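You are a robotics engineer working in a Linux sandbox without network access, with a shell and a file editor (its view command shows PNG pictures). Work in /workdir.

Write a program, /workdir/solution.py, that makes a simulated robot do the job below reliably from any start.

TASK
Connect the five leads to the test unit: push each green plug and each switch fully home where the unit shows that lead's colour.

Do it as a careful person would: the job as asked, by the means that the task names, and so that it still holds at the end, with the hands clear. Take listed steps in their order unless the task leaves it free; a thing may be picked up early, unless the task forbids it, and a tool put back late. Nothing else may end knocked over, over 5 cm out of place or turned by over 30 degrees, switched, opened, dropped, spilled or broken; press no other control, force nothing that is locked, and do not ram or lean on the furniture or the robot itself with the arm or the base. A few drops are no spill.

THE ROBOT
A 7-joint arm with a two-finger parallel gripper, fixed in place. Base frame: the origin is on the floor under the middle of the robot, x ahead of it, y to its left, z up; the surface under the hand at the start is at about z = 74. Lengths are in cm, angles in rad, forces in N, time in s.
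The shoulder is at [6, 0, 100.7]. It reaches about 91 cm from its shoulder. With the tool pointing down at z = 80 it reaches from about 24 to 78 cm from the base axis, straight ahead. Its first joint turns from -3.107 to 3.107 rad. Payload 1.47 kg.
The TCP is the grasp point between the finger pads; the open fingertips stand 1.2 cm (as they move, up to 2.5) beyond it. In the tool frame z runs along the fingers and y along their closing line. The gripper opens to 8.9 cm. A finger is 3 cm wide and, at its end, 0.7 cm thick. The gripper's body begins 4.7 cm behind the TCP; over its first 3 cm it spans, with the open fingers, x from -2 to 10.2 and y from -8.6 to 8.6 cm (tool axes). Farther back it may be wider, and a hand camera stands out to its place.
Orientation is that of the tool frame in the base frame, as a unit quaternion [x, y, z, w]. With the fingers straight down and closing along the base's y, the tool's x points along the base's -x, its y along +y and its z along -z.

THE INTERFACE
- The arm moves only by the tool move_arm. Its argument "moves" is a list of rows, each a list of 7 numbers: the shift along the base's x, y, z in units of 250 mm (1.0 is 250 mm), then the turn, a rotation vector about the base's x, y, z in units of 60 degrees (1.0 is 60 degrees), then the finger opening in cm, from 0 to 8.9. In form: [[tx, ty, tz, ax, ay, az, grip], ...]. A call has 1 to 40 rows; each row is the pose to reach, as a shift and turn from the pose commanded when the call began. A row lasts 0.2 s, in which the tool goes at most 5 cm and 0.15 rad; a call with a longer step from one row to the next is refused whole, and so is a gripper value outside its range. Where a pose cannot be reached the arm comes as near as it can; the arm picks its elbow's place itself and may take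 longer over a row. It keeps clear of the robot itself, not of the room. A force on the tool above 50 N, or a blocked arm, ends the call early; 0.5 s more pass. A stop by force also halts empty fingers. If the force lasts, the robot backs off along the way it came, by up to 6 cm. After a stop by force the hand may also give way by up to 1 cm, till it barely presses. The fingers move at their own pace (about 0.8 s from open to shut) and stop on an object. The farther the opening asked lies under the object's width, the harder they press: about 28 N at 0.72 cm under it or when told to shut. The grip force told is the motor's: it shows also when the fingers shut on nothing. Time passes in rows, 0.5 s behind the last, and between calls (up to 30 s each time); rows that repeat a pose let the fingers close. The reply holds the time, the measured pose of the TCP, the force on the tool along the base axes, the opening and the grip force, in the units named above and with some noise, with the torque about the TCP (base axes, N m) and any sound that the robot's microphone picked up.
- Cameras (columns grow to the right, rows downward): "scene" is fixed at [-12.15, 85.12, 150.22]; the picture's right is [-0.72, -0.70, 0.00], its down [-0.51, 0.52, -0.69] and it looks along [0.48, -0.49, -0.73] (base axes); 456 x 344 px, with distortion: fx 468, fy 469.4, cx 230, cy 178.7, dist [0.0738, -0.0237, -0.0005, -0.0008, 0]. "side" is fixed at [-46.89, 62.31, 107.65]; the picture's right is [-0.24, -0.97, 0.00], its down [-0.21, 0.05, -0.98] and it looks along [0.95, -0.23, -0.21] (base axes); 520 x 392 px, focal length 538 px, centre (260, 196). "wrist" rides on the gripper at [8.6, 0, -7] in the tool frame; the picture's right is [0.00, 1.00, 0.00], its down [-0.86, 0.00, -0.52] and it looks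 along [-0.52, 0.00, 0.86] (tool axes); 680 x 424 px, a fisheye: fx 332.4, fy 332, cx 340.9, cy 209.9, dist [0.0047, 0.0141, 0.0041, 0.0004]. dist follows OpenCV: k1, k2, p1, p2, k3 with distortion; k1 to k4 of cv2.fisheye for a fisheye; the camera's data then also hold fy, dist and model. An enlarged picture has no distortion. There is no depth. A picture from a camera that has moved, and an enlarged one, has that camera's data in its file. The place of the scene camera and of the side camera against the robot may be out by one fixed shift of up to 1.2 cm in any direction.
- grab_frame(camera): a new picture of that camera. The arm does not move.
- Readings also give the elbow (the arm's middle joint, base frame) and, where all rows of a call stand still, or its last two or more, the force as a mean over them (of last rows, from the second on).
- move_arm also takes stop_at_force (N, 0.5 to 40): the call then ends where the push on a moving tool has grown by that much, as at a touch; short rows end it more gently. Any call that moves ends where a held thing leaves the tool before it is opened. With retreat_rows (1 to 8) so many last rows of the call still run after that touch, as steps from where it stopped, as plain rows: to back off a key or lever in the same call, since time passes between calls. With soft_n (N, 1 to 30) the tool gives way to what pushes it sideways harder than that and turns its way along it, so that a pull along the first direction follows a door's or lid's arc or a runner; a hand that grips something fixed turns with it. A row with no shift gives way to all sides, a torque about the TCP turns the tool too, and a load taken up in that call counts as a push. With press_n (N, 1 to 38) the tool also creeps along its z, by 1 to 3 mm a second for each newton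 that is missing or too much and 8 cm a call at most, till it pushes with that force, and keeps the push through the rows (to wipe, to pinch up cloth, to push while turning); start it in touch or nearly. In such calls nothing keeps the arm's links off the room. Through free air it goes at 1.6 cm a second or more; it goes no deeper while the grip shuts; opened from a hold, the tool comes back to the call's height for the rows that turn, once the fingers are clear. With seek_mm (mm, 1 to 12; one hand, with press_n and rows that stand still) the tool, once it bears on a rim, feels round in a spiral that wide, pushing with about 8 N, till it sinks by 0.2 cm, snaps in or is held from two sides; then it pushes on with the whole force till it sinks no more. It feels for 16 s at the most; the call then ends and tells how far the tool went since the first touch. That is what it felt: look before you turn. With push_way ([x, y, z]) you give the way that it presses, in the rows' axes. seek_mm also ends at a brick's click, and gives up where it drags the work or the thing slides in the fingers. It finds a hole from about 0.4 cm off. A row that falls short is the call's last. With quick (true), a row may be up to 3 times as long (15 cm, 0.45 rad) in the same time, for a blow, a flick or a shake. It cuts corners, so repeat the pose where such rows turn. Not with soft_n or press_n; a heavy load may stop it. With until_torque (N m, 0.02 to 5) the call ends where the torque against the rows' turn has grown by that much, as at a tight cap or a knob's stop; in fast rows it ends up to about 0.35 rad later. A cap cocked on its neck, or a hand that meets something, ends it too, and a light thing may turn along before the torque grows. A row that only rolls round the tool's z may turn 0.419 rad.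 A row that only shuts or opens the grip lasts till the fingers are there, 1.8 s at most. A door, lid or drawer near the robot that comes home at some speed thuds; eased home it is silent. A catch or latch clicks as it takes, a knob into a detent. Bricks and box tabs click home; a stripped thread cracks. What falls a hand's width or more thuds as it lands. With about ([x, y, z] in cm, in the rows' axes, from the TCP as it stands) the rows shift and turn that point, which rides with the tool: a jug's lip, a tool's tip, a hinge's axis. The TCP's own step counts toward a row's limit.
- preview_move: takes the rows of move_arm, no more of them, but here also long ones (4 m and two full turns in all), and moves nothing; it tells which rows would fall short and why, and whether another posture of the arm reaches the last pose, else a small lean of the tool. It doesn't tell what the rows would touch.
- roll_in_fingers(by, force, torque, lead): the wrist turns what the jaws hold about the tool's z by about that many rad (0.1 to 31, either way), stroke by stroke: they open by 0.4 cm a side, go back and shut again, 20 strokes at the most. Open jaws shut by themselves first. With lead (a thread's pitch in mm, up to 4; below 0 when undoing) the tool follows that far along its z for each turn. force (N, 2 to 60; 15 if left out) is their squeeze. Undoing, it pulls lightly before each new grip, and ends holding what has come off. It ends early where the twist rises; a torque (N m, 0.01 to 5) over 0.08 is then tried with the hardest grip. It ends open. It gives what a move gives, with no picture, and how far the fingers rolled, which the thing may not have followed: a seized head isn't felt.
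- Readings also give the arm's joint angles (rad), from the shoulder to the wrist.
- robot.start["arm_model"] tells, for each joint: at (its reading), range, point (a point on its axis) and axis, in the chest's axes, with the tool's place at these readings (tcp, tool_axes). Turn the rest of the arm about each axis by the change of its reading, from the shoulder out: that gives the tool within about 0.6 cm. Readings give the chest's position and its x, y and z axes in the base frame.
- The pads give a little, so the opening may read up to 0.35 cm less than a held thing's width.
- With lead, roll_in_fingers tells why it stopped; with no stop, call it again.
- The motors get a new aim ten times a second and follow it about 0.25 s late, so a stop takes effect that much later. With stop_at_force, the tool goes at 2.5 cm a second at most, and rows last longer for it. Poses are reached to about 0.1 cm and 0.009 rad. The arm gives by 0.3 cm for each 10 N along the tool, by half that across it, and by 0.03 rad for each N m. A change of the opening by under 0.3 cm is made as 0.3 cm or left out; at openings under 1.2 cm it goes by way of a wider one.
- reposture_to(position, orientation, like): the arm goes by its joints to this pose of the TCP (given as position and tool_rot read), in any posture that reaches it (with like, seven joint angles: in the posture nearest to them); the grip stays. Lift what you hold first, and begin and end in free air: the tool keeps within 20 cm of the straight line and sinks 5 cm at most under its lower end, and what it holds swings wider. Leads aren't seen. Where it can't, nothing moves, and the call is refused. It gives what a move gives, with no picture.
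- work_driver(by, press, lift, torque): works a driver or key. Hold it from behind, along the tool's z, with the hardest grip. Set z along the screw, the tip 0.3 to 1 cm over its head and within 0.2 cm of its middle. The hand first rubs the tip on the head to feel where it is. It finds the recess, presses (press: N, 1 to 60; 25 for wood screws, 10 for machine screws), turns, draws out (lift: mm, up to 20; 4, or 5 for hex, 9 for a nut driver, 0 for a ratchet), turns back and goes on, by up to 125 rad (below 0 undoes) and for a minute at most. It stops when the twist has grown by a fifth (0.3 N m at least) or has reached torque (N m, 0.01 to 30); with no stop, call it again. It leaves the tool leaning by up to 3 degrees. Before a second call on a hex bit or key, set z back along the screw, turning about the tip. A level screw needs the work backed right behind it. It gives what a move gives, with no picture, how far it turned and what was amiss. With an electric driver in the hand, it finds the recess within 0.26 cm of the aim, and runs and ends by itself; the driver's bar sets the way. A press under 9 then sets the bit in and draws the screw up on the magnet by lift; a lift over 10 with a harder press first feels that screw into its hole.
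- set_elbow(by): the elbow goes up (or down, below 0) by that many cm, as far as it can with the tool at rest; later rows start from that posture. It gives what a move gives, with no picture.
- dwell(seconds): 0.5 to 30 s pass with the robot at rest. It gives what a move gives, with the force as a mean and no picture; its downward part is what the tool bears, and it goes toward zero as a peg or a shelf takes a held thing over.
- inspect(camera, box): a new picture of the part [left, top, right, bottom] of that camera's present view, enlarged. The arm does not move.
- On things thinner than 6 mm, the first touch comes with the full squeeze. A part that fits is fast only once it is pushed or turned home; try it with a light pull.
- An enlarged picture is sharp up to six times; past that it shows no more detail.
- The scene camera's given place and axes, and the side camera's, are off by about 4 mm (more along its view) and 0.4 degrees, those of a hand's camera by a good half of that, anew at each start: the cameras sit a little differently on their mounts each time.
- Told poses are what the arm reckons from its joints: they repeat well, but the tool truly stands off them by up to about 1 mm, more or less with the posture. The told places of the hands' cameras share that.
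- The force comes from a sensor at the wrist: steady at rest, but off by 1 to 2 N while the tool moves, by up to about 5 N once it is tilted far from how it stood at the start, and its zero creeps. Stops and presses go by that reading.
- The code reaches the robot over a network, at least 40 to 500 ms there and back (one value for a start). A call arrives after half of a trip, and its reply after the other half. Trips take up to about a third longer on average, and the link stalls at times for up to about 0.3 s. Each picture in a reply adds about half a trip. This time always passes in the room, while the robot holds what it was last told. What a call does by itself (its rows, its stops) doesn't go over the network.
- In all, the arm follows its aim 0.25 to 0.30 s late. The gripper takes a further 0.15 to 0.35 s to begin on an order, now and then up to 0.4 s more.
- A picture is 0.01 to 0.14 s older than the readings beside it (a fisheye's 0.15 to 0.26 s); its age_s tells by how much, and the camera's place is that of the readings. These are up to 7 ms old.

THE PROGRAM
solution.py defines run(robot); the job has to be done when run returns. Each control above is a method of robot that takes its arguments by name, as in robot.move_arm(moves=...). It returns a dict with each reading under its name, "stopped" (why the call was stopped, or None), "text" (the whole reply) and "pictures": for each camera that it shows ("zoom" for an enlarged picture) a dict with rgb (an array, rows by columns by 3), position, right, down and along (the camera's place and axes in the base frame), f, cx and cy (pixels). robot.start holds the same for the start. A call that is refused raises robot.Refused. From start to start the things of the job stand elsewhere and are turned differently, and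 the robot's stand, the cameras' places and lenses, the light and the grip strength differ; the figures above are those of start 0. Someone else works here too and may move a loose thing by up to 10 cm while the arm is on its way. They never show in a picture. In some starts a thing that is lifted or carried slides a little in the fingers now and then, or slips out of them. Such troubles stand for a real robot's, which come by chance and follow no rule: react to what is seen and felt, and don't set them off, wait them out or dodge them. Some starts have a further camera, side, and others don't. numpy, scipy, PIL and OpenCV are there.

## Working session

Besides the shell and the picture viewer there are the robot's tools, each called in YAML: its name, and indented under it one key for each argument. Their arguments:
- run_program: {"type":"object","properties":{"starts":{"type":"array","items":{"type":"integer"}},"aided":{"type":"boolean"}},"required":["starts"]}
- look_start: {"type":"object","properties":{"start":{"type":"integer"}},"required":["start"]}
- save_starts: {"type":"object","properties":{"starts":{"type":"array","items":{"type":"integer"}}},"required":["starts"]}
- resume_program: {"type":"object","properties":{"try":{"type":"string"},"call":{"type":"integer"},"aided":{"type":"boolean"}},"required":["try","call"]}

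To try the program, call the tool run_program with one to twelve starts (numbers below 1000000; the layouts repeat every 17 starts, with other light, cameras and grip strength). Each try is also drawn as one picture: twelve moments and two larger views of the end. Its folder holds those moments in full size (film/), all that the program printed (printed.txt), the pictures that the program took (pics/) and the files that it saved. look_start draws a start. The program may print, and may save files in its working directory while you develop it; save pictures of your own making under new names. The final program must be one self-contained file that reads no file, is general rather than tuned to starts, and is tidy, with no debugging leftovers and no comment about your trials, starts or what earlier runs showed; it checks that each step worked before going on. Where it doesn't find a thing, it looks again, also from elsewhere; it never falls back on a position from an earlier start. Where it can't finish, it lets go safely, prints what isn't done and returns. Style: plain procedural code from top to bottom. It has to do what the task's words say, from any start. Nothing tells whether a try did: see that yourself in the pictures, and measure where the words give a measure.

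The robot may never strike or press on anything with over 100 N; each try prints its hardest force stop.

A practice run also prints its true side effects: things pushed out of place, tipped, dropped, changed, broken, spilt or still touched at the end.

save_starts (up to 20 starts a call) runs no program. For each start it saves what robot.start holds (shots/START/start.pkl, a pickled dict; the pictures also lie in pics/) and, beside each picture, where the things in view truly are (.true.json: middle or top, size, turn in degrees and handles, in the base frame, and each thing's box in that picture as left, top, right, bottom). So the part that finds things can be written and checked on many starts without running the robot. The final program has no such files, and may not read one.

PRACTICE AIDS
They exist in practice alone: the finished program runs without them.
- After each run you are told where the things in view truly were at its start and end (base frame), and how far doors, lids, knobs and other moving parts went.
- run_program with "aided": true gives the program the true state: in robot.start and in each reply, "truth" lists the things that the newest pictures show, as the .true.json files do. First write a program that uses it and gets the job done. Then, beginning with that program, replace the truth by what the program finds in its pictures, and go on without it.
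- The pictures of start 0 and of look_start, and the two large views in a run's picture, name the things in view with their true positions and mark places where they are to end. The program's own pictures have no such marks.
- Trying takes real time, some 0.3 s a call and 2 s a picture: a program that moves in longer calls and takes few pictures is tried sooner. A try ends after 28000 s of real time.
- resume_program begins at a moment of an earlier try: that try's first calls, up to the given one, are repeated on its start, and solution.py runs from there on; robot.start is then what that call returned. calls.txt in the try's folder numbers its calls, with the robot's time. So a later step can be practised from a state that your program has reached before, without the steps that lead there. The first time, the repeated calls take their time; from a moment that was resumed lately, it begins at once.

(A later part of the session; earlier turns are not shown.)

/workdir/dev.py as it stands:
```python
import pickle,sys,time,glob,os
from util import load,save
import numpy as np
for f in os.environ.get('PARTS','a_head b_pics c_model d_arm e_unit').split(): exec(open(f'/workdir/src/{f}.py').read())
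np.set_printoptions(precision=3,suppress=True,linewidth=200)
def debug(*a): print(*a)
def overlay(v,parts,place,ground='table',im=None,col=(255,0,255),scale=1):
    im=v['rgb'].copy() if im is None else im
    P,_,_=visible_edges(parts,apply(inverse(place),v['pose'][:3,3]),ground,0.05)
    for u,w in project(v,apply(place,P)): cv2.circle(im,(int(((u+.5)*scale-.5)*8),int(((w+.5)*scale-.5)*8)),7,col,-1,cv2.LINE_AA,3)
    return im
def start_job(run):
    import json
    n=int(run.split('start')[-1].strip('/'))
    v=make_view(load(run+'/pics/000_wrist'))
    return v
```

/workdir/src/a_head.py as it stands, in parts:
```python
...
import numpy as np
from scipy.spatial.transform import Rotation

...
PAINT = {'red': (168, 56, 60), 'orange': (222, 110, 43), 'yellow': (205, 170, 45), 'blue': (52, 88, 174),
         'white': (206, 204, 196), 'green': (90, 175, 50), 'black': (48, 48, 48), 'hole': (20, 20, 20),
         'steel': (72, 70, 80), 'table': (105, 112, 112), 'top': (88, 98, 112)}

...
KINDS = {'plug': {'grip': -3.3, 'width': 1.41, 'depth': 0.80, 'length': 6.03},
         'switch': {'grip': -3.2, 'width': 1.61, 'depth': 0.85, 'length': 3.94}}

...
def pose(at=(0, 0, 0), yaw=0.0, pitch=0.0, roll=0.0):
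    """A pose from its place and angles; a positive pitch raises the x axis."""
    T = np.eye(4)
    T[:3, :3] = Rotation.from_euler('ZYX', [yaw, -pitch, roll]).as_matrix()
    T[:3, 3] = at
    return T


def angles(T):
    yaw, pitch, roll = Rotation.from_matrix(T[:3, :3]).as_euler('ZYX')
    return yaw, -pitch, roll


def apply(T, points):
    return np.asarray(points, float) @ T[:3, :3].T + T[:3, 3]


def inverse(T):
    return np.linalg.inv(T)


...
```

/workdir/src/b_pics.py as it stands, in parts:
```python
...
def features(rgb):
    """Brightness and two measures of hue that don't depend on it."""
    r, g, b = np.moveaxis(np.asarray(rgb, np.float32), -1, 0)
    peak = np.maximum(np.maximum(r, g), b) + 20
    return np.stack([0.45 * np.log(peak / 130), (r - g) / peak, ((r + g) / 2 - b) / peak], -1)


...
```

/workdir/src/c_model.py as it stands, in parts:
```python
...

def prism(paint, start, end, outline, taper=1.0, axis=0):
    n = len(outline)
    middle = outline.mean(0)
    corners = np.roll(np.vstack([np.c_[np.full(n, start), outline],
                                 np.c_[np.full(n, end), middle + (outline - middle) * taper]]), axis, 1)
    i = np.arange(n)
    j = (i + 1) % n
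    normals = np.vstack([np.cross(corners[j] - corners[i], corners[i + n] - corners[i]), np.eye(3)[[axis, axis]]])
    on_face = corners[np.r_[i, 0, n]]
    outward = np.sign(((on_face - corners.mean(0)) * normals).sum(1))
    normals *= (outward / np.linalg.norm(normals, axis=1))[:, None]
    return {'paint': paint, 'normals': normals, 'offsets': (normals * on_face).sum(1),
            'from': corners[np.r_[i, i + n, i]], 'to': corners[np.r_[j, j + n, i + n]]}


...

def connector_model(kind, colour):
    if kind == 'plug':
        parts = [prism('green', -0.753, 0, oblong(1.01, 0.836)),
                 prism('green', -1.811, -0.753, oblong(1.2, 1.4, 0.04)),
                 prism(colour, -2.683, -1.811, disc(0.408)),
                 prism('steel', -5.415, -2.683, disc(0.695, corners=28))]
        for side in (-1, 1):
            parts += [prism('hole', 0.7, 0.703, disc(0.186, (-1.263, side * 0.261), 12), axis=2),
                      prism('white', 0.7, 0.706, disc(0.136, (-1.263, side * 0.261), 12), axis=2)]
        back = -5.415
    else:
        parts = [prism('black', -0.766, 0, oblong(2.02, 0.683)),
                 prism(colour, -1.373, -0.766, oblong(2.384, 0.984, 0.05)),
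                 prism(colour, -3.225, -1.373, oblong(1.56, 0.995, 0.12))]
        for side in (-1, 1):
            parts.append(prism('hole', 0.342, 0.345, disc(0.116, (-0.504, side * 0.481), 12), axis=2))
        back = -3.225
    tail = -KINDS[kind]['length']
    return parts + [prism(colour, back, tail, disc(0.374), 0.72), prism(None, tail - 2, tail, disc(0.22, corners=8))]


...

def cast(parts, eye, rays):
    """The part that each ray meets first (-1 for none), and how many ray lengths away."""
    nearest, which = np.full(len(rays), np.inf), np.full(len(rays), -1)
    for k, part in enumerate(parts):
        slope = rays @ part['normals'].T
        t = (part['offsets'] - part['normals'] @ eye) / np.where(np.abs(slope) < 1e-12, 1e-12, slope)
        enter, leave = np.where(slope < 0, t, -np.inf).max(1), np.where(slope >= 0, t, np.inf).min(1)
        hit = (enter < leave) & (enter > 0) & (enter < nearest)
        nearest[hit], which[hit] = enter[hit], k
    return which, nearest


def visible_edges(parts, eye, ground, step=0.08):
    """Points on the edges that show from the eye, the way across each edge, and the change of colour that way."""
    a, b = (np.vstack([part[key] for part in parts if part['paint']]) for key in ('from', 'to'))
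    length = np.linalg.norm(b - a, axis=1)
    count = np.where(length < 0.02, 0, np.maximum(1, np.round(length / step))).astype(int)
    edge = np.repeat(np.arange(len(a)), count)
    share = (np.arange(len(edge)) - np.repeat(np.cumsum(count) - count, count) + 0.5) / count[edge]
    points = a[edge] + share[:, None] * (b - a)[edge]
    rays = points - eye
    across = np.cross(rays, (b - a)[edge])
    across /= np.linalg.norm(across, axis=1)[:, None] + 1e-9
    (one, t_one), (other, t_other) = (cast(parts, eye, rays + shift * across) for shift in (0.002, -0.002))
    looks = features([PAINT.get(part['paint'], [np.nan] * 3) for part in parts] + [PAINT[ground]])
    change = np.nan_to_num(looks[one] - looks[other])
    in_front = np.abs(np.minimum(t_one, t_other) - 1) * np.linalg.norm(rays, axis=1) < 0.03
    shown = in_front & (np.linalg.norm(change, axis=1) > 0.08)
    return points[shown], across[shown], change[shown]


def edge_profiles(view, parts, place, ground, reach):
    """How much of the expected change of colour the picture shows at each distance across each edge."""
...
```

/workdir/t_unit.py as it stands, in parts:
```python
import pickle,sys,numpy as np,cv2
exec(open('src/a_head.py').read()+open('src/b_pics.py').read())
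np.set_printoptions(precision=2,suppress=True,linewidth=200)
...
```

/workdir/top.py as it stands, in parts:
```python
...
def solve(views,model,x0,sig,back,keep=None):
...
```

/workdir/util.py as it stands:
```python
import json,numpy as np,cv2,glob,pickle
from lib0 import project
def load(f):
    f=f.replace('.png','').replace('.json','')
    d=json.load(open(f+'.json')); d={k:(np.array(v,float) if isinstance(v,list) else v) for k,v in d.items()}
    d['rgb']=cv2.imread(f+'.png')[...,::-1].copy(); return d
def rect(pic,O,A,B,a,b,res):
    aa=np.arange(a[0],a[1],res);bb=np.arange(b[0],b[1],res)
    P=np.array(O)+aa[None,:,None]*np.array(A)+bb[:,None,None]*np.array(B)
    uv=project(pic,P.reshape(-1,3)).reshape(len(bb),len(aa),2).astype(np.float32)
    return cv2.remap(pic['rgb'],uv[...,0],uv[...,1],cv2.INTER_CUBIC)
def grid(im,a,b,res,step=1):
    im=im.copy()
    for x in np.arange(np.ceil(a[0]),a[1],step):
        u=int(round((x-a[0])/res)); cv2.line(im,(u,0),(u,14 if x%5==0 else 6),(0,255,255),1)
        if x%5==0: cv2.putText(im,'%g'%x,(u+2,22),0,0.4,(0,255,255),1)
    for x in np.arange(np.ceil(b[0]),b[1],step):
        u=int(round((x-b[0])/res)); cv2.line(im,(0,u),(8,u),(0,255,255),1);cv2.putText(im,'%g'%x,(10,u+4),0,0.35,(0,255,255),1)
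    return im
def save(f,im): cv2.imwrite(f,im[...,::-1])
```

```bash
cd /workdir && cut -c1-150 runs/011_start6/printed.txt | head -112
```

```text
unit [56.19 -1.1  78.07] -0.035 0.998 ['red', 'blue', 'yellow', 'white', 'orange', 'blue', 'red', 'white', 'yellow', 'orange'] 1.0 [ 0.11 -0.06  0.45]
True [0.538, -1.011, -0.724, 2.922, -0.965, 0.686, 0.572]
    down 48.1 [-10.62   3.57  -1.26] F [0.1, 0.1, 0.2] w 3.01 j7 -1.925  []
    grip 50.5 [-10.61   3.57  -1.26] F [0.1, 0.1, 0.3] w 1.4 j7 -1.934  ['mean force: [0.04, 0.05, 0.24]']
plug orange label 0.913 [-0.01 -0.1  -0.01]
    dz 0.25 nose [-0.26 -0.03  0.2 ] pitch -0.0 F [-0.  -0.  -0.1] 1.4  
     nose [-0.05  0.03  0.18] pitch -0.0 F [ 0.  -0.1 -0.3] 1.4  
     nose [-0.05  0.    0.17] pitch -0.3 F [-4.5  0.6  0.8] 1.4  
     nose [-0.06 -0.    0.17] pitch -0.7 F [-9.6  -0.51  2.3 ] 1.4  
    back nose [-1.18 -0.03  0.19] pitch -0.1 F [ 0.2 -0.1  0. ] 1.4  
    dz -0.25 nose [-0.28 -0.02 -0.2 ] pitch 0.3 F [-0.2  0.1 -0. ] 1.4  
     nose [-0.08  0.03 -0.2 ] pitch 0.3 F [-0.1 -0.2 -0.2] 1.4  
     nose [ 0.05  0.14 -0.2 ] pitch 0.2 F [-2.7  1.7  0.7] 1.4  
     nose [ 0.1   0.13 -0.17] pitch -0.0 F [-5.6  1.3  1.3] 1.4  
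     nose [ 0.2   0.18 -0.19] pitch -0.1 F [-9.    0.59  1.9 ] 1.4  
    back nose [-0.99  0.01 -0.22] pitch -0.1 F [-0.   0.1 -0.1] 1.4  
    dz 0.12 nose [-0.33 -0.02  0.11] pitch -0.1 F [-0.2 -0.1 -0.3] 1.4  
     nose [-0.15  0.04  0.07] pitch -0.1 F [-0.   0.1 -0.2] 1.4  
     nose [-0.04  0.04  0.05] pitch -0.2 F [-2.9  0.1  0.3] 1.4  
     nose [-0.04  0.04  0.05] pitch -0.5 F [-7.  -0.2  0.3] 1.4  
     nose [-0.04  0.04  0.05] pitch -0.7 F [-12.5   -1.01   2.9 ] 1.4  
    back nose [-1.    0.05  0.06] pitch -0.1 F [ 0.  -0.2  0. ] 1.4  
    dz -0.12 nose [-0.34 -0.08 -0.19] pitch -0.1 F [ 0.  -0.1 -0.1] 1.4  
     nose [-0.16  0.01 -0.18] pitch -0.1 F [-0.1 -0.  -0.2] 1.4  
     nose [-0.02  0.15 -0.22] pitch -0.2 F [-1.8  2.5 -0. ] 1.4  
     nose [ 0.07  0.15 -0.2 ] pitch -0.2 F [-3.6  1.9  0.6] 1.4  
     nose [ 0.13  0.16 -0.21] pitch -0.5 F [-7.5  1.6  1.1] 1.4  
     nose [ 0.23  0.12 -0.22] pitch -0.7 F [-10.2    2.19   1.8 ] 1.4  
    back nose [-0.85 -0.05 -0.19] pitch -0.1 F [ 0.  -0.2 -0.1] 1.4  
    dz 0 nose [-0.31 -0.03 -0.02] pitch -0.1 F [ 0.  -0.3 -0.2] 1.4  
     nose [-0.12  0.01 -0.05] pitch -0.1 F [-0.2 -0.2 -0.4] 1.4  
     nose [-0.07 -0.04 -0.05] pitch -0.3 F [-4.  -0.4  0.9] 1.4  
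     nose [-0.06 -0.04 -0.05] pitch -0.5 F [-7.2 -0.2  1.9] 1.4  
     nose [-0.06 -0.04 -0.06] pitch -0.8 F [-12.1   -0.81   2.9 ] 1.4  
     nose [-0.07 -0.04 -0.06] pitch -1.1 F [-17.6   -0.71   4.1 ] 1.4  
     nose [-0.06 -0.02 -0.07] pitch -1.5 F [-22.3   -1.21   5.2 ] 1.4  
     nose [ 0.01 -0.01 -0.22] pitch -1.9 F [-24.5   -0.31   3.9 ] 1.4  
     nose [ 0.03  0.   -0.28] pitch -2.3 F [-28.2   -0.82   4.2 ] 1.44  
     nose [ 0.17  0.02 -0.46] pitch -2.5 F [-29.8   -0.92   1.5 ] 1.4  
     nose [ 0.18  0.01 -0.46] pitch -2.8 F [-33.7   -1.12   1.9 ] 1.4  
    relax nose [ 0.19 -0.01 -0.09] pitch -0.6 F [-3.5  0.4 -0.5] 1.4  
    down 137.5 [-7.9  -4.   -0.96] F [0.1, 0.1, 0.5] w 2.95 j7 2.41 stopped in row 7: the force on the tool changed by as much a []
    grip 139.9 [-7.9  -4.01 -0.94] F [-0.1, -0.4, 0.8] w 1.6 j7 2.41  ['mean force: [-0.02, -0.29, 0.55]']
switch orange label 0.907 [-0.04 -0.08 -0.01]
    dz 0.25 nose [-0.33  0.03  0.22] pitch 0.1 F [0.  0.  0.1] 1.6  
     nose [-0.13  0.09  0.2 ] pitch 0.1 F [-0.1 -0.1  0. ] 1.6  
     nose [-0.02  0.03  0.19] pitch 0.0 F [-2.8  0.4  0.6] 1.6  
     nose [-0.03  0.04  0.19] pitch -0.3 F [-6.4  0.3  1.5] 1.6  
     nose [-0.03  0.    0.17] pitch -0.7 F [-11.6    2.49   2.7 ] 1.6  
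    back nose [-1.08  0.11  0.21] pitch 0.0 F [ 0.1  0.  -0.1] 1.6  
    dz -0.25 nose [-0.31 -0.03 -0.18] pitch 0.0 F [-0.3  0.1  0.1] 1.6  
     nose [-0.1   0.02 -0.21] pitch 0.0 F [-0.   0.1 -0.1] 1.6  
     nose [-0.01  0.03 -0.12] pitch 0.0 F [-2.4 -0.6  2. ] 1.6  
     nose [ 0.06  0.02 -0.11] pitch -0.2 F [-6.5  1.5  3.3] 1.6  
     nose [ 0.13  0.1  -0.12] pitch -0.3 F [-9.2   2.19  4.  ] 1.6  
    back nose [-0.97 -0.   -0.21] pitch 0.0 F [-0.1 -0.   0. ] 1.6  
    dz 0.12 nose [-0.3   0.08  0.21] pitch 0.0 F [-0.2  0.1 -0.2] 1.6  
     nose [-0.09  0.03  0.17] pitch 0.0 F [-0.1  0.1 -0.1] 1.6  
     nose [-0.03  0.01  0.15] pitch -0.1 F [-2.8  0.1  0.3] 1.6  
     nose [-0.03  0.    0.16] pitch -0.3 F [-7.9  1.8  1.5] 1.6  
     nose [-0.03  0.    0.15] pitch -0.7 F [-12.1    2.79   2.3 ] 1.6  
    back nose [-1.05  0.08  0.18] pitch 0.0 F [-0.   0.1 -0.1] 1.6  
    dz -0.12 nose [-0.32 -0.02 -0.12] pitch 0.0 F [-0.1 -0.  -0.3] 1.6  
     nose [-0.08 -0.03 -0.12] pitch 0.0 F [-0.3  0.1 -0.2] 1.6  
     nose [ 0.02 -0.02 -0.12] pitch -0.2 F [-3.   0.2  0.3] 1.6  
     nose [ 0.04 -0.01 -0.11] pitch -0.5 F [-7.2  2.1  1.2] 1.6  
     nose [ 0.05  0.01 -0.13] pitch -0.8 F [-11.2    2.99   1.8 ] 1.6  
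    back nose [-0.99  0.02 -0.12] pitch 0.0 F [ 0.1  0.  -0. ] 1.6  
    dz 0 nose [-0.43  0.01 -0.01] pitch 0.0 F [ 0.  -0.1 -0.1] 1.6  
     nose [-0.23 -0.03 -0.01] pitch 0.0 F [-0.1 -0.   0.1] 1.6  
     nose [-0.02  0.04 -0.02] pitch 0.0 F [-0.6  0.1 -0.6] 1.6  
     nose [ 0.06  0.03 -0.04] pitch -0.1 F [-3.6  1.2  0.5] 1.6  
     nose [ 0.06  0.05 -0.04] pitch -0.5 F [-7.7  2.4  1.2] 1.6  
     nose [ 0.07  0.05 -0.05] pitch -0.8 F [-12.     2.89   1.8 ] 1.6  
     nose [ 0.18  0.1  -0.05] pitch -1.0 F [-15.5    5.39   2.8 ] 1.6  
     nose [ 0.19  0.11 -0.04] pitch -1.1 F [-20.6    7.19   5.5 ] 1.6  
     nose [ 0.6   0.12 -0.06] pitch -0.9 F [-13.5    4.79   3.6 ] 1.6  
     nose [ 0.83  0.1  -0.06] pitch -0.9 F [-13.4    3.99   2.1 ] 1.6 SNAP 
     nose [ 0.84  0.09 -0.06] pitch -1.0 F [-17.7    4.69   2.6 ] 1.6  
     nose [ 0.83  0.1  -0.06] pitch -1.4 F [-23.2    7.09   3.8 ] 1.6  
     nose [ 0.84  0.09 -0.08] pitch -1.7 F [-28.     7.98   5.9 ] 1.6  
     nose [ 0.86  0.11 -0.09] pitch -1.9 F [-31.71   9.58   6.7 ] 1.6  
     nose [ 0.87  0.1  -0.11] pitch -2.3 F [-35.01  10.08   5.9 ] 1.6  
    relax nose [ 0.9   0.08 -0.11] pitch -0.2 F [-3.9  2.5  0.2] 1.6  
    down 235.2 [-6.97 13.36 -1.31] F [0.0, -0.1, -0.1] w 3.01 j7 0.222  []
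    grip 237.3 [-6.98 13.37 -1.31] F [0.0, -0.1, -0.1] w 1.4 j7 0.222  ['mean force: [0.02, -0.13, -0.09]']
plug red label 0.887 [-0.07 -0.11 -0.02]
    dz 0 nose [-0.2   0.13  0.07] pitch 0.1 F [-0.1 -0.2 -0.5] 1.4  
     nose [-0.09  0.02  0.05] pitch 0.1 F [-0.1 -0.  -0.3] 1.4  
     nose [0.05 0.15 0.04] pitch -0.0 F [-2.4  1.1  0.1] 1.4  
     nose [0.14 0.14 0.02] pitch -0.1 F [-5.4  0.9  2.1] 1.4  
     nose [0.18 0.14 0.01] pitch -0.4 F [-9.3   0.19  3.7 ] 1.4  
     nose [ 0.21  0.18 -0.  ] pitch -0.5 F [-12.5   -0.61   5.2 ] 1.4  
     nose [0.31 0.18 0.01] pitch -0.6 F [-15.2   -0.51   6.1 ] 1.4  
     nose [ 0.37  0.17 -0.04] pitch -0.8 F [-17.8   -0.51   6.6 ] 1.4  
     nose [ 0.41  0.18 -0.09] pitch -1.0 F [-19.3   -1.11   6.1 ] 1.4  
     nose [ 0.43  0.16 -0.24] pitch -1.3 F [-21.8   -0.41   5.5 ] 1.4  
     nose [ 0.51  0.18 -0.4 ] pitch -1.5 F [-23.5   -1.11   4.7 ] 1.4  
     nose [ 0.72  0.2  -0.46] pitch -1.5 F [-21.9   -1.01   2.5 ] 1.4  
     nose [ 0.86  0.2  -0.47] pitch -1.6 F [-22.7   -1.31   3.4 ] 1.4 SNAP 
     nose [ 0.91  0.18 -0.53] pitch -2.1 F [-27.    -1.02   4.  ] 1.4  
     nose [ 0.92  0.19 -0.55] pitch -2.3 F [-29.5   -1.72   4.9 ] 1.4  
    relax nose [ 0.93  0.19 -0.46] pitch -1.0 F [-6.1  1.6 -3.8] 1.4  
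    down 291.6 [ -9.55 -12.27  -1.22] F [-0.2, 0.2, -0.1] w 2.95 j7 -2.864  []
    grip 294.0 [ -9.54 -12.3   -1.3 ] F [-0.1, 0.1, 0.0] w 1.6 j7 -2.854  ['mean force: [-0.06, 0.1, -0.05]']
switch blue label 0.89 [-0.04 -0.11 -0.01]
    dz 0 nose [-0.37 -0.02  0.01] pitch -0.0 F [-0.1  0.1 -0. ] 1.6  
     nose [-0.14 -0.09 -0.01] pitch -0.0 F [-0.  -0.  -0.2] 1.6  
     nose [ 0.   -0.02  0.01] pitch -0.2 F [-1.8  0.1 -0.3] 1.6  
     nose [-0.   -0.01  0.  ] pitch -0.6 F [-9.1   0.59  1.7 ] 1.6  
     nose [ 0.   -0.01 -0.01] pitch -0.7 F [-11.3   -0.01   2.3 ] 1.6  
     nose [-0.   -0.02 -0.01] pitch -1.1 F [-16.2    0.79   3.6 ] 1.6  
```

```bash
cd /workdir && python3 - <<'E'
from dev import *
U,out=pickle.load(open('runs/011_start6/out.pkl','rb'))
print([(i,t[:3] if len(t)>3 else t) for i,(t,T,v) in enumerate(out)])
idx=[0,4,13,15,23,25,19,20]
ims=[cv2.resize(out[i][2]['rgb'],(490,490),interpolation=cv2.INTER_AREA) for i in idx]
save('tmp/a.png',np.vstack([np.hstack(ims[:4]),np.hstack(ims[4:])]))
E
```

```text
[(0, ('sock', 3.5)), (1, ('sock', 3.5)), (2, ('sock', 3.5)), (3, ('sock', 3.5)), (4, ('sock', -3.5)), (5, ('sock', -3.5)), (6, ('sock', -3.5)), (7, ('sock', -3.5)), (8, ('plug', 'orange', 'loose')), (9, ('plug', 'orange', 'loose')), (10, ('plug', 'orange', 'loose')), (11, ('plug', 'orange', 'loose')), (12, ('plug', 'orange', 'loose')), (13, ('plug', 'orange', 'loose')), (14, ('plug', 'orange', 'gripped')), (15, ('plug', 'orange', 'held')), (16, ('label', 3.5, 'orange')), (17, ('plug', 'orange', 'seated')), (18, ('switch', 'orange', 'loose')), (19, ('switch', 'orange', 'loose')), (20, ('switch', 'orange', 'loose')), (21, ('switch', 'orange', 'loose')), (22, ('switch', 'orange', 'loose')), (23, ('switch', 'orange', 'loose')), (24, ('switch', 'orange', 'gripped')),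 (25, ('switch', 'orange', 'held')), (26, ('label', -23.5, 'orange')), (27, ('switch', 'orange', 'seated')), (28, ('plug', 'red', 'loose')), (29, ('plug', 'red', 'loose')), (30, ('plug', 'red', 'loose')), (31, ('plug', 'red', 'loose')), (32, ('plug', 'red', 'loose')), (33, ('plug', 'red', 'loose')), (34, ('plug', 'red', 'gripped')), (35, ('plug', 'red', 'held')), (36, ('label', 23.5, 'red')), (37, ('plug', 'red', 'seated')), (38, ('switch', 'blue', 'loose')), (39, ('switch', 'blue', 'loose')), (40, ('switch', 'blue', 'loose')), (41, ('switch', 'blue', 'loose')), (42, ('switch', 'blue', 'loose')), (43, ('switch', 'blue', 'loose')), (44, ('switch', 'blue', 'gripped')), (45, ('switch', 'blue', 'held')), (46, ('label', -3.5, 'blue')), (47, ('switch', 'blue', 'seated'))]
```

View /workdir/tmp/a.png

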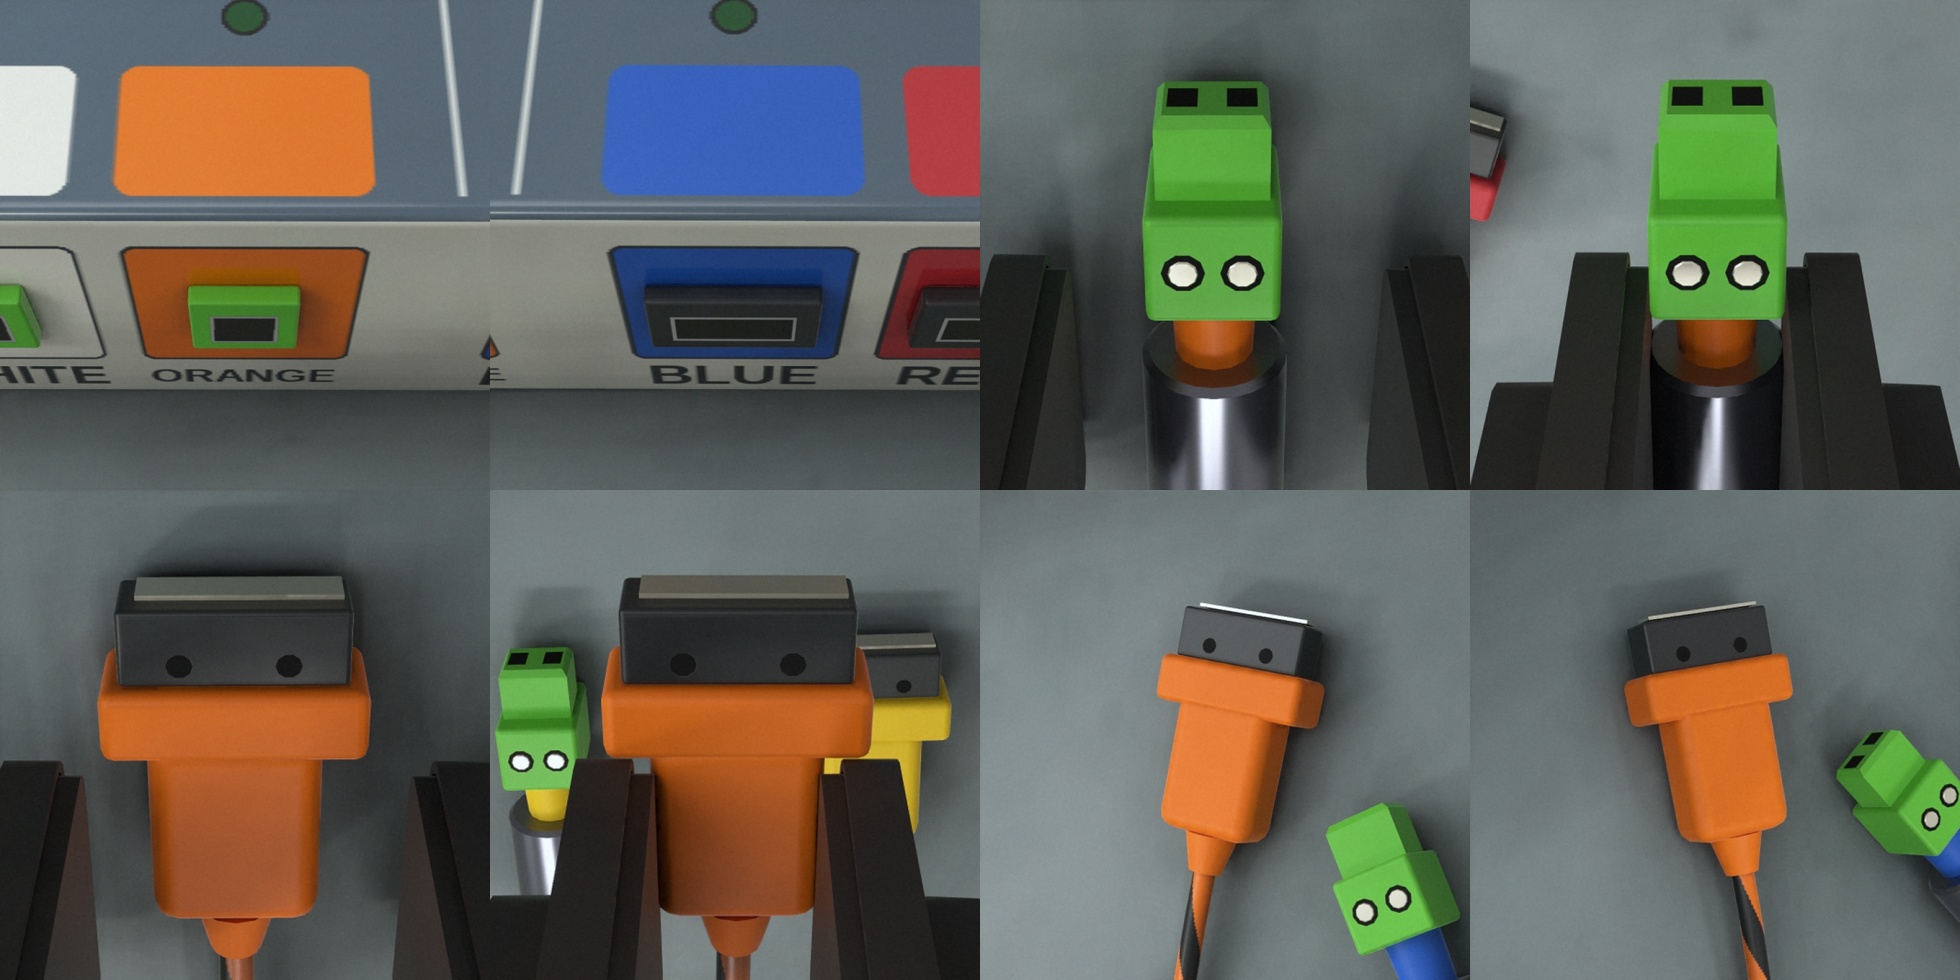

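```bash
cd /workdir && python3 - <<'E'
s=open('src/c_model.py').read()
a=s.index('def prism('); b=s.index('def connector_model')
new='''def solid(paint, corners):
    """The convex hull of some corners, with its faces and its edges."""
    hull = ConvexHull(corners)
    edges = {tuple(sorted(set(hull.simplices[i]) & set(hull.simplices[j])))
             for i, around in enumerate(hull.neighbors) for j in around
             if hull.equations[i, :3] @ hull.equations[j, :3] < 0.99999}
    faces = np.unique(hull.equations.round(7), axis=0)
    return {'paint': paint, 'corners': corners, 'edges': np.array(sorted(edges)), 'faces': faces}


def block(paint, xs, width, height, bevel=0.0, at=(0, 0)):
    """A box around the x axis with bevelled edges."""
    half = np.array([xs[1] - xs[0], width, height]) / 2
    signs = np.array(list(itertools.product((-1, 1), repeat=3)))
    corners = np.vstack([signs * (half - bevel * (1 - axis)) for axis in np.eye(3)[:3 if bevel else 1]])
    return solid(paint, corners + (np.mean(xs), *at))


def circle(count=20):
    t = np.arange(count) * 2 * np.pi / count
    return np.c_[np.cos(t), np.sin(t)]


def rod(paint, *sections):
    """A round part around the x axis, from pairs of x and radius."""
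    return solid(paint, np.vstack([np.insert(radius * circle(), 0, x, 1) for x, radius in sections]))


def decal(paint, outline, z):
    return solid(paint, np.vstack([np.insert(outline, 2, level, 1) for level in (z - 0.004, z)]))


'''
s=s[:a]+new+s[b:]
a=s.index('def connector_model'); b=s.index('def cast(')
new='''def connector_model(kind, colour, D=None):
    D = D or DIM
    if kind == 'plug':
        parts = [block('green', (D['pn0'], 0), D['pn_w'], D['pn_h'], D['pn_b']),
                 block('green', (D['pb0'], D['pb1']), D['pb_w'], 1.4, D['pb_b']),
                 rod(colour, (-2.7, D['nk0']), (-1.75, D['nk1'])),
                 rod('steel', (D['sl0'], 0.62), (D['sl0'] + 0.07, D['sl_r']), (D['sl1'] - 0.07, D['sl_r']), (D['sl1'], 0.62)),
                 rod(colour, (D['pt'], D['bt0']), (-5.35, D['bt1']))]
        for side in (-1, 1):
            screw = (D['sc_x'], side * D['sc_y'])
            parts += [block('hole', (-0.01, D['ho_x']), D['ho_w'], D['ho_h'], at=(side * D['ho_y'], D['ho_z'])),
                      decal('hole', D['ri_r'] * circle(10) + screw, D['sc_z']), decal('white', D['sc_r'] * circle(10) + screw, D['sc_z'] + 0.004)]
    else:
        parts = [block('black', (-0.9, D['sn1']), D['sn_w'], D['sn_h'], D['sn_b']),
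                 block('metal', (-0.2, 0), D['st_w'], D['st_h']),
                 block(colour, (D['sf0'], D['sf1']), D['sf_w'], D['sf_h'], D['sf_b']),
                 block(colour, (D['sb0'], -1.1), D['sb_w'], D['sb_h'], D['sb_b']),
                 rod(colour, (D['stl'], D['bt0']), (-3.25, D['bt1']))]
        parts += [decal('hole', D['do_r'] * circle(10) + (D['do_x'], side * D['do_y']), D['sn_h'] / 2 + 0.005) for side in (-1, 1)]
    tail = -KINDS[kind]['length']
    return parts + [rod(None, (tail - 2, 0.22), (tail, 0.22))]


DIM = dict(pn0=-0.9, pn_w=1.01, pn_h=0.84, pn_b=0.06, pb0=-1.84, pb1=-0.78, pb_w=1.2, pb_b=0.05, nk0=0.38, nk1=0.41, sl0=-5.44, sl1=-2.7, sl_r=0.7, pt=-6.05, bt0=0.27, bt1=0.38,
           sc_x=-1.29, sc_y=0.26, ri_r=0.19, sc_r=0.14, sc_z=0.71, ho_x=0.005, ho_w=0.28, ho_h=0.3, ho_y=0.26, ho_z=0.0,
           sn1=-0.06, sn_w=2.02, sn_h=0.68, sn_b=0.03, st_w=1.8, st_h=0.35, sf0=-1.44, sf1=-0.83, sf_w=2.4, sf_h=1.0, sf_b=0.07, sb0=-3.29, sb_w=1.6, sb_h=0.99, sb_b=0.13, stl=-4.0,
           do_r=0.115, do_x=-0.56, do_y=0.48,
           la_x=2.2, la_y=0.0, la_z=2.99, la_d=2.68, la_w=4.27, g_w=1.267, g_h=1.065, g_t=0.08, gb_w=2.0, gb_h=1.7, k_w=2.324, k_h=0.948, k_t=0.08, kb_w=3.17, kb_h=1.67)


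def finger_model(opening):
    parts = []
    for side in (-1, 1):
        inner = 0.03 + side * opening / 2
        parts += [block('black', (-1.5, 1.5), 0.632, 1.6, at=(inner + side * 0.499, 0.347)),
                  block('black', (-1.385, 1.385), 0.183, 1.6, at=(inner + side * 0.092, 0.282)),
                  block(None, (-1.55, 1.55), 0.9, 3.0, at=(inner + side * 0.41, -1.95))]
    return parts


def label_model(colours, places, D=None):
    D = D or DIM
    rim = circle(12)
    outline = np.vstack([0.35 * rim + np.array(corner) * (D['la_d'] / 2 - 0.35, D['la_w'] / 2 - 0.35)
                         for corner in itertools.product((-1, 1), repeat=2)])
    return [decal(colour, outline + (D['la_x'], y + D['la_y']), D['la_z']) for colour, y in zip(colours, places)]


'''
s=s[:a]+new+s[b:]
s=s.replace("""        slope = rays @ part['normals'].T
        t = (part['offsets'] - part['normals'] @ eye) / np.where(np.abs(slope) < 1e-12, 1e-12, slope)""","""        slope = rays @ part['faces'][:, :3].T
        t = -(part['faces'] @ (*eye, 1)) / np.where(np.abs(slope) < 1e-12, 1e-12, slope)""")
s=s.replace("a, b = (np.vstack([part[key] for part in parts if part['paint']]) for key in ('from', 'to'))","a, b = np.concatenate([part['corners'][part['edges'].T] for part in parts if part['paint']], 1)")
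open('src/c_model.py','w').write(s)
s=open('src/a_head.py').read()
s=s.replace("from scipy.spatial.transform","from scipy.spatial import ConvexHull\nfrom scipy.spatial.transform").replace("'steel': (72, 70, 80),","'steel': (72, 70, 80), 'metal': (135, 130, 120),").replace("'green': (90, 175, 50)","'green': (80, 165, 42)").replace("'length': 3.94","'length': 4.0")
open('src/a_head.py','w').write(s)
E
cat > ba2.py <<'E'
from dev import *
PAINT['rim']=(125,125,120);PAINT['face']=(135,132,120)
def socket_model(kind,colour,D):
    k='g' if kind=='plug' else 'k'; w,h,t=D[k+'_w'],D[k+'_h'],D[k+'_t']
    return [block('green' if kind=='plug' else 'black',(0,0.6),D[k+'b_w'],D[k+'b_h'],0.05),block('rim',(-0.004,0.1),w,h),block('hole',(-0.008,0.1),w-2*t,h-2*t),block(colour,(0.49,0.6),4.0,4.0)]
def samples(parts,step=0.08):
    a,b=np.concatenate([p['corners'][p['edges'].T] for p in parts if p['paint']],1)
    return a,b
U0,out=pickle.load(open('runs/011_start6/out.pkl','rb'))
keys=list(DIM); 
x0=[0]*6; sig=[.3,.3,.3,.005,.005,.005]
x0+=[0]*6; sig+=[.2,.2,.2,.001,.001,.004]   # unit
iD=12; x0+=[DIM[k] for k in keys]; sig+=[0.03 if k.endswith('_b') else 0.001 if k=='ho_x' else 0.08 for k in keys]
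objs={}; views=[]
def delta(d):
    T=pose(d[:3]); T[:3,:3]=Rotation.from_rotvec(d[3:6]).as_matrix(); return T
for i,(t,T,v) in enumerate(out):
    if t[0] in('sock','label'): what=('unit',t[0],t[1],t[2] if t[0]=='label' else 'orange' if t[1]>0 else 'blue'); io=6
    elif t[2]=='seated': continue
    else:
        key=(t[0],t[1],t[2])
        if key not in objs:
            B=t[3].copy()
            if t[2]=='loose':
                B=out[[j for j,o in enumerate(out) if o[0][:3]==key][-1]][0][3].copy(); B=pose((B[0,3],B[1,3],74.7 if t[0]=='plug' else 74.5),angles(B)[0])
            objs[key]=(len(x0),B); x0+=[0]*6; sig+=[.3,.3,.01,.01,.004,.05] if t[2]=='loose' else [.3,.3,.3,.05,.05,.05]
        what=key; io=objs[key][0]
    views.append([i,what,io,len(x0)]); x0+=[0]*3; sig+=[.04]*3
x0=np.array(x0,float); sig=np.array(sig); x=x0.copy()
def build(what,D):
    if what[0]=='unit':
        parts=label_model([what[3]],[0],D)
        if what[1]=='sock':
            s=socket_model('plug' if what[2]>0 else 'switch',what[3],D); parts=parts+s
        return parts
    return connector_model(what[0],what[1],D)
def place_of(x,vw):
    i,what,io,iv=vw; v=out[i][2]
    cam=pose(x[iv:iv+3])@v['pose']@delta(x[:6])
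    P=U0@delta(x[6:12])@pose((0,what[2],0)) if what[0]=='unit' else objs[what][1]@delta(x[io:io+6])
    return cam,P
for reach in (.4,.3,.2,.15,.1,.06,.06,.05,.05):
    H=np.diag(1/sig**2); g=(x0-x)/sig**2; rs=[]; D=dict(zip(keys,x[iD:]))
    cache={}
    for vw in views:
        i,what,io,iv=vw; ck=what[:2]+what[3:] if what[0]=='unit' else what[:2]
        if what[0]=='unit': ck=ck+(what[2]>0,)
        if ck not in cache:
            parts=build(what,D); dc={}
            if reach<.25:
                for k in keys:
                    p2=build(what,dict(D,**{k:D[k]+1e-3})); d=[(b['corners']-a['corners'])/1e-3 for a,b in zip(parts,p2)]
                    if any(np.abs(e).max()>1e-6 for e in d): dc[k]=np.concatenate([e[p['edges'].T] for e,p in zip(d,parts) if p['paint']],1)
            cache[ck]=parts,dc
        parts,dc=cache[ck]; cam,P=place_of(x,vw); v=out[i][2]
        if 'features' not in v: v['features']=cv2.GaussianBlur(features(v['rgb']),(0,0),1.0)
        v=dict(v,pose=cam)
        pts,ac,dist,st=edge_profiles(v,parts,P,'top' if what[0]=='unit' else 'table',reach)
        ok=np.ones(len(pts),bool)
        if what[0]=='unit': ok=(pts[:,0]<0.45)|(pts[:,2]>2.9)
        elif what[2]!='loose': ok=(pts[:,0]>-2.9)
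        rows=np.arange(len(pts)); k=1+np.argmax((st*(1-0.6*(dist/dist[-1])**2))[:,1:-1],1); a,b,c=st[rows,k-1],st[rows,k],st[rows,k+1]
        err=dist[k]+np.clip(0.5*(c-a)/np.maximum(2*b-a-c,1e-6),-.7,.7)*(dist[1]-dist[0]); w=ok*np.clip(b/.25,0,1)/(1+(2.5*err/reach)**2)**2
        J=np.zeros((len(pts),len(x))); rel=inverse(cam)@P; pc=apply(rel,pts); acc=ac@rel[:3,:3].T
        for j in [*range(6),*range(io,io+6),*range(iv,iv+3)]:
            e=x.copy(); e[j]+=1e-4; c2,P2=place_of(e,vw); J[:,j]=((apply(inverse(c2)@P2,pts)-pc)*acc).sum(1)/1e-4
        A,B=samples(parts); E=B-A; L2=(E*E).sum(1)+1e-12
        tt=np.clip(((pts[:,None]-A)*E).sum(2)/L2,0,1); ee=np.argmin(np.linalg.norm(A+tt[...,None]*E-pts[:,None],axis=2),1); tt=tt[rows,ee][:,None]
        for kk,d in dc.items(): J[:,iD+keys.index(kk)]=((d[0][ee]*(1-tt)+d[1][ee]*tt)*ac).sum(1)
        s2=(0.02+reach/3)**2; H+=J.T@(J*w[:,None])/s2; g+=J.T@(w*err)/s2; rs.append(np.sqrt((w*err**2).sum()/w.sum()))
    x=x+np.linalg.solve(H,g); print(reach,np.mean(rs).round(4),x[:12],flush=True)
D=dict(zip(keys,x[iD:])); print({k:round(float(v),3) for k,v in D.items()})
print('unit',(U0@delta(x[6:12]))[:3,3])
for vw in views: print(vw[0],vw[1],x[vw[3]:vw[3]+3],end=' | ')
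print()
for vw in views:
    if vw[1][0]!='unit' and (vw[1][2]!='loose' or vw[0]%10==3):
        cam,P=place_of(x,vw); T=pose(x[vw[3]:vw[3]+3])@out[vw[0]][1]; h=inverse(T@np.diag([1,-1,-1,1.]))@P; print(vw[1],h[:3,3],np.degrees(angles(h)))
pickle.dump(D,open('dims.pkl','wb'))
ims=[]
for vw in views:
    if vw[0] in (0,4,13,15,23,25,19,16):
        cam,P=place_of(x,vw); ims.append(cv2.resize(overlay(dict(out[vw[0]][2],pose=cam),build(vw[1],D),P),(490,490),interpolation=cv2.INTER_AREA))
save('tmp/a.png',np.vstack([np.hstack(ims[:4]),np.hstack(ims[4:])]))
E
time python3 ba2.py
```

```text
0.4 0.0692 [-0.107 -0.033  0.061 -0.005  0.002  0.    -0.082 -0.023 -0.172  0.    -0.     0.   ]
0.3 0.0285 [-0.139 -0.023  0.094 -0.005  0.003  0.001 -0.102 -0.002 -0.182  0.    -0.     0.   ]
0.2 0.0183 [-0.139  0.043  0.106 -0.002  0.002  0.001 -0.114  0.014 -0.106  0.    -0.     0.   ]
0.15 0.0102 [-0.143  0.032  0.055 -0.002  0.002  0.001 -0.104  0.021 -0.113  0.    -0.     0.   ]
0.1 0.0076 [-0.142  0.026  0.039 -0.003  0.002  0.001 -0.101  0.022 -0.115  0.    -0.     0.   ]
0.06 0.0061 [-0.139  0.025  0.028 -0.003  0.002  0.001 -0.102  0.023 -0.117  0.    -0.    -0.   ]
0.06 0.0059 [-0.139  0.025  0.028 -0.003  0.002  0.001 -0.102  0.024 -0.116  0.    -0.    -0.   ]
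0.05 0.0055 [-0.138  0.025  0.027 -0.003  0.002  0.001 -0.103  0.023 -0.117  0.    -0.    -0.   ]
0.05 0.0053 [-0.137  0.025  0.027 -0.003  0.002  0.001 -0.103  0.023 -0.117  0.    -0.    -0.   ]
{'pn0': -0.9, 'pn_w': 1.012, 'pn_h': 0.919, 'pn_b': 0.074, 'pb0': -1.892, 'pb1': -0.798, 'pb_w': 1.2, 'pb_b': 0.046, 'nk0': 0.38, 'nk1': 0.425, 'sl0': -5.536, 'sl1': -2.688, 'sl_r': 0.686, 'pt': -6.076, 'bt0': 0.259, 'bt1': 0.466, 'sc_x': -1.343, 'sc_y': 0.26, 'ri_r': 0.195, 'sc_r': 0.137, 'sc_z': 0.712, 'ho_x': 0.005, 'ho_w': 0.261, 'ho_h': 0.327, 'ho_y': 0.262, 'ho_z': -0.055, 'sn1': -0.063, 'sn_w': 2.056, 'sn_h': 0.659, 'sn_b': 0.051, 'st_w': 1.729, 'st_h': 0.41, 'sf0': -1.534, 'sf1': -0.828, 'sf_w': 2.394, 'sf_h': 0.984, 'sf_b': 0.078, 'sb0': -3.416, 'sb_w': 1.589, 'sb_h': 0.963, 'sb_b': 0.158, 'stl': -4.035, 'do_r': 0.119, 'do_x': -0.611, 'do_y': 0.479, 'la_x': 2.179, 'la_y': -0.01, 'la_z': 2.992, 'la_d': 2.678, 'la_w': 4.273, 'g_w': 1.268, 'g_h': 1.126, 'g_t': 0.066, 'gb_w': 1.998, 'gb_h': 1.751, 'k_w': 2.339, 'k_h': 0.997, 'k_t': 0.09, 'kb_w': 3.17, 'kb_h': 1.669}
unit [56.089 -1.079 77.953]
0 ('unit', 'sock', 3.5, 'orange') [-0.011  0.03  -0.001] | 1 ('unit', 'sock', 3.5, 'orange') [-0.02   0.018  0.002] | 2 ('unit', 'sock', 3.5, 'orange') [-0.014  0.002  0.007] | 3 ('unit', 'sock', 3.5, 'orange') [-0.001 -0.008  0.005] | 4 ('unit', 'sock', -3.5, 'blue') [ 0.014 -0.009 -0.04 ] | 5 ('unit', 'sock', -3.5, 'blue') [ 0.041 -0.046  0.03 ] | 6 ('unit', 'sock', -3.5, 'blue') [0.03  0.029 0.016] | 7 ('unit', 'sock', -3.5, 'blue') [ 0.027 -0.026  0.016] | 8 ('plug', 'orange', 'loose') [-0.008  0.052 -0.003] | 9 ('plug', 'orange', 'loose') [ 0.021 -0.026  0.004] | 10 ('plug', 'orange', 'loose') [ 0.023 -0.067  0.026] | 11 ('plug', 'orange', 'loose') [-0.018  0.029  0.008] | 12 ('plug',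 'orange', 'loose') [-0.018 -0.003 -0.005] | 13 ('plug', 'orange', 'loose') [0.    0.013 0.02 ] | 14 ('plug', 'orange', 'gripped') [0.001 0.001 0.   ] | 15 ('plug', 'orange', 'held') [0.001 0.001 0.   ] | 16 ('unit', 'label', 3.5, 'orange') [-0.046  0.008  0.003] | 18 ('switch', 'orange', 'loose') [ 0.027 -0.022  0.02 ] | 19 ('switch', 'orange', 'loose') [-0.009  0.021 -0.014] | 20 ('switch', 'orange', 'loose') [-0.004 -0.017 -0.   ] | 21 ('switch', 'orange', 'loose') [-0.011  0.017  0.006] | 22 ('switch', 'orange', 'loose') [-0.006 -0.007 -0.027] | 23 ('switch', 'orange', 'loose') [0.002 0.007 0.024] | 24 ('switch', 'orange', 'gripped') [0.001 0.001 0.001] | 25 ('switch', 'orange', 'held') [ 0.002  0.    -0.   ] | 26 ('unit', 'label', -23.5, 'orange') [-0.018 -0.014  0.   ] | 28 ('plug', 'red', 'loose') [ 0.022 -0.011  0.011] | 29 ('plug', 'red', 'loose') [-0.024  0.005 -0.005] | 30 ('plug', 'red', 'loose') [ 0.029 -0.    -0.007] | 31 ('plug', 'red', 'loose') [ 0.004 -0.006 -0.009] | 32 ('plug', 'red', 'loose') [-0.036 -0.002 -0.013] | 33 ('plug', 'red', 'loose') [0.006 0.013 0.015] | 34 ('plug', 'red', 'gripped') [ 0.001  0.001 -0.   ] | 35 ('plug', 'red', 'held') [0.001 0.001 0.   ] | 36 ('unit', 'label', 23.5, 'red') [ 0.017  0.01  -0.003] | 38 ('switch', 'blue', 'loose') [0.025 0.035 0.006] | 39 ('switch', 'blue', 'loose') [ 0.009  0.008 -0.007] | 40 ('switch', 'blue', 'loose') [-0.068  0.014 -0.027] | 41 ('switch', 'blue', 'loose') [ 0.001 -0.052  0.002] | 42 ('switch', 'blue', 'loose') [-0.001 -0.015  0.018] | 43 ('switch', 'blue', 'loose') [0.034 0.009 0.022] | 44 ('switch', 'blue', 'gripped') [0.001 0.002 0.001] | 45 ('switch', 'blue', 'held') [0.001 0.001 0.001] | 46 ('unit', 'label', -3.5, 'blue') [-0.016  0.005 -0.03 ] | 
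('plug', 'orange', 'loose') [ 3.274  0.055 -2.341] [ 0.122 -3.807  0.083]
('plug', 'orange', 'gripped') [ 3.303 -0.073 -2.315] [ 0.017 -3.054  0.226]
('plug', 'orange', 'held') [ 3.293 -0.11  -2.295] [-0.058 -2.299  0.252]
('switch', 'orange', 'loose') [ 3.103  0.07  -2.838] [ 0.167 -3.675  0.391]
('switch', 'orange', 'gripped') [ 3.088 -0.048 -2.893] [-0.248 -4.137  0.356]
('switch', 'orange', 'held') [ 3.022 -0.055 -2.81 ] [-1.192 -2.21  -0.865]
('plug', 'red', 'loose') [ 3.201  0.087 -2.266] [-0.427 -3.615 -0.023]
('plug', 'red', 'gripped') [ 3.223 -0.081 -2.252] [-0.152 -2.962 -0.001]
('plug', 'red', 'held') [ 3.2   -0.103 -2.271] [-0.197 -2.711  0.009]
('switch', 'blue', 'loose') [ 3.113  0.013 -2.566] [-0.353 -3.367  0.059]
('switch', 'blue', 'gripped') [ 3.085 -0.122 -2.534] [-1.208 -3.548  0.727]
('switch', 'blue', 'held') [ 3.112 -0.112 -2.503] [-0.887 -3.156  0.696]
real	0m29.640s
user	0m42.614s
sys	0m0.765s
```

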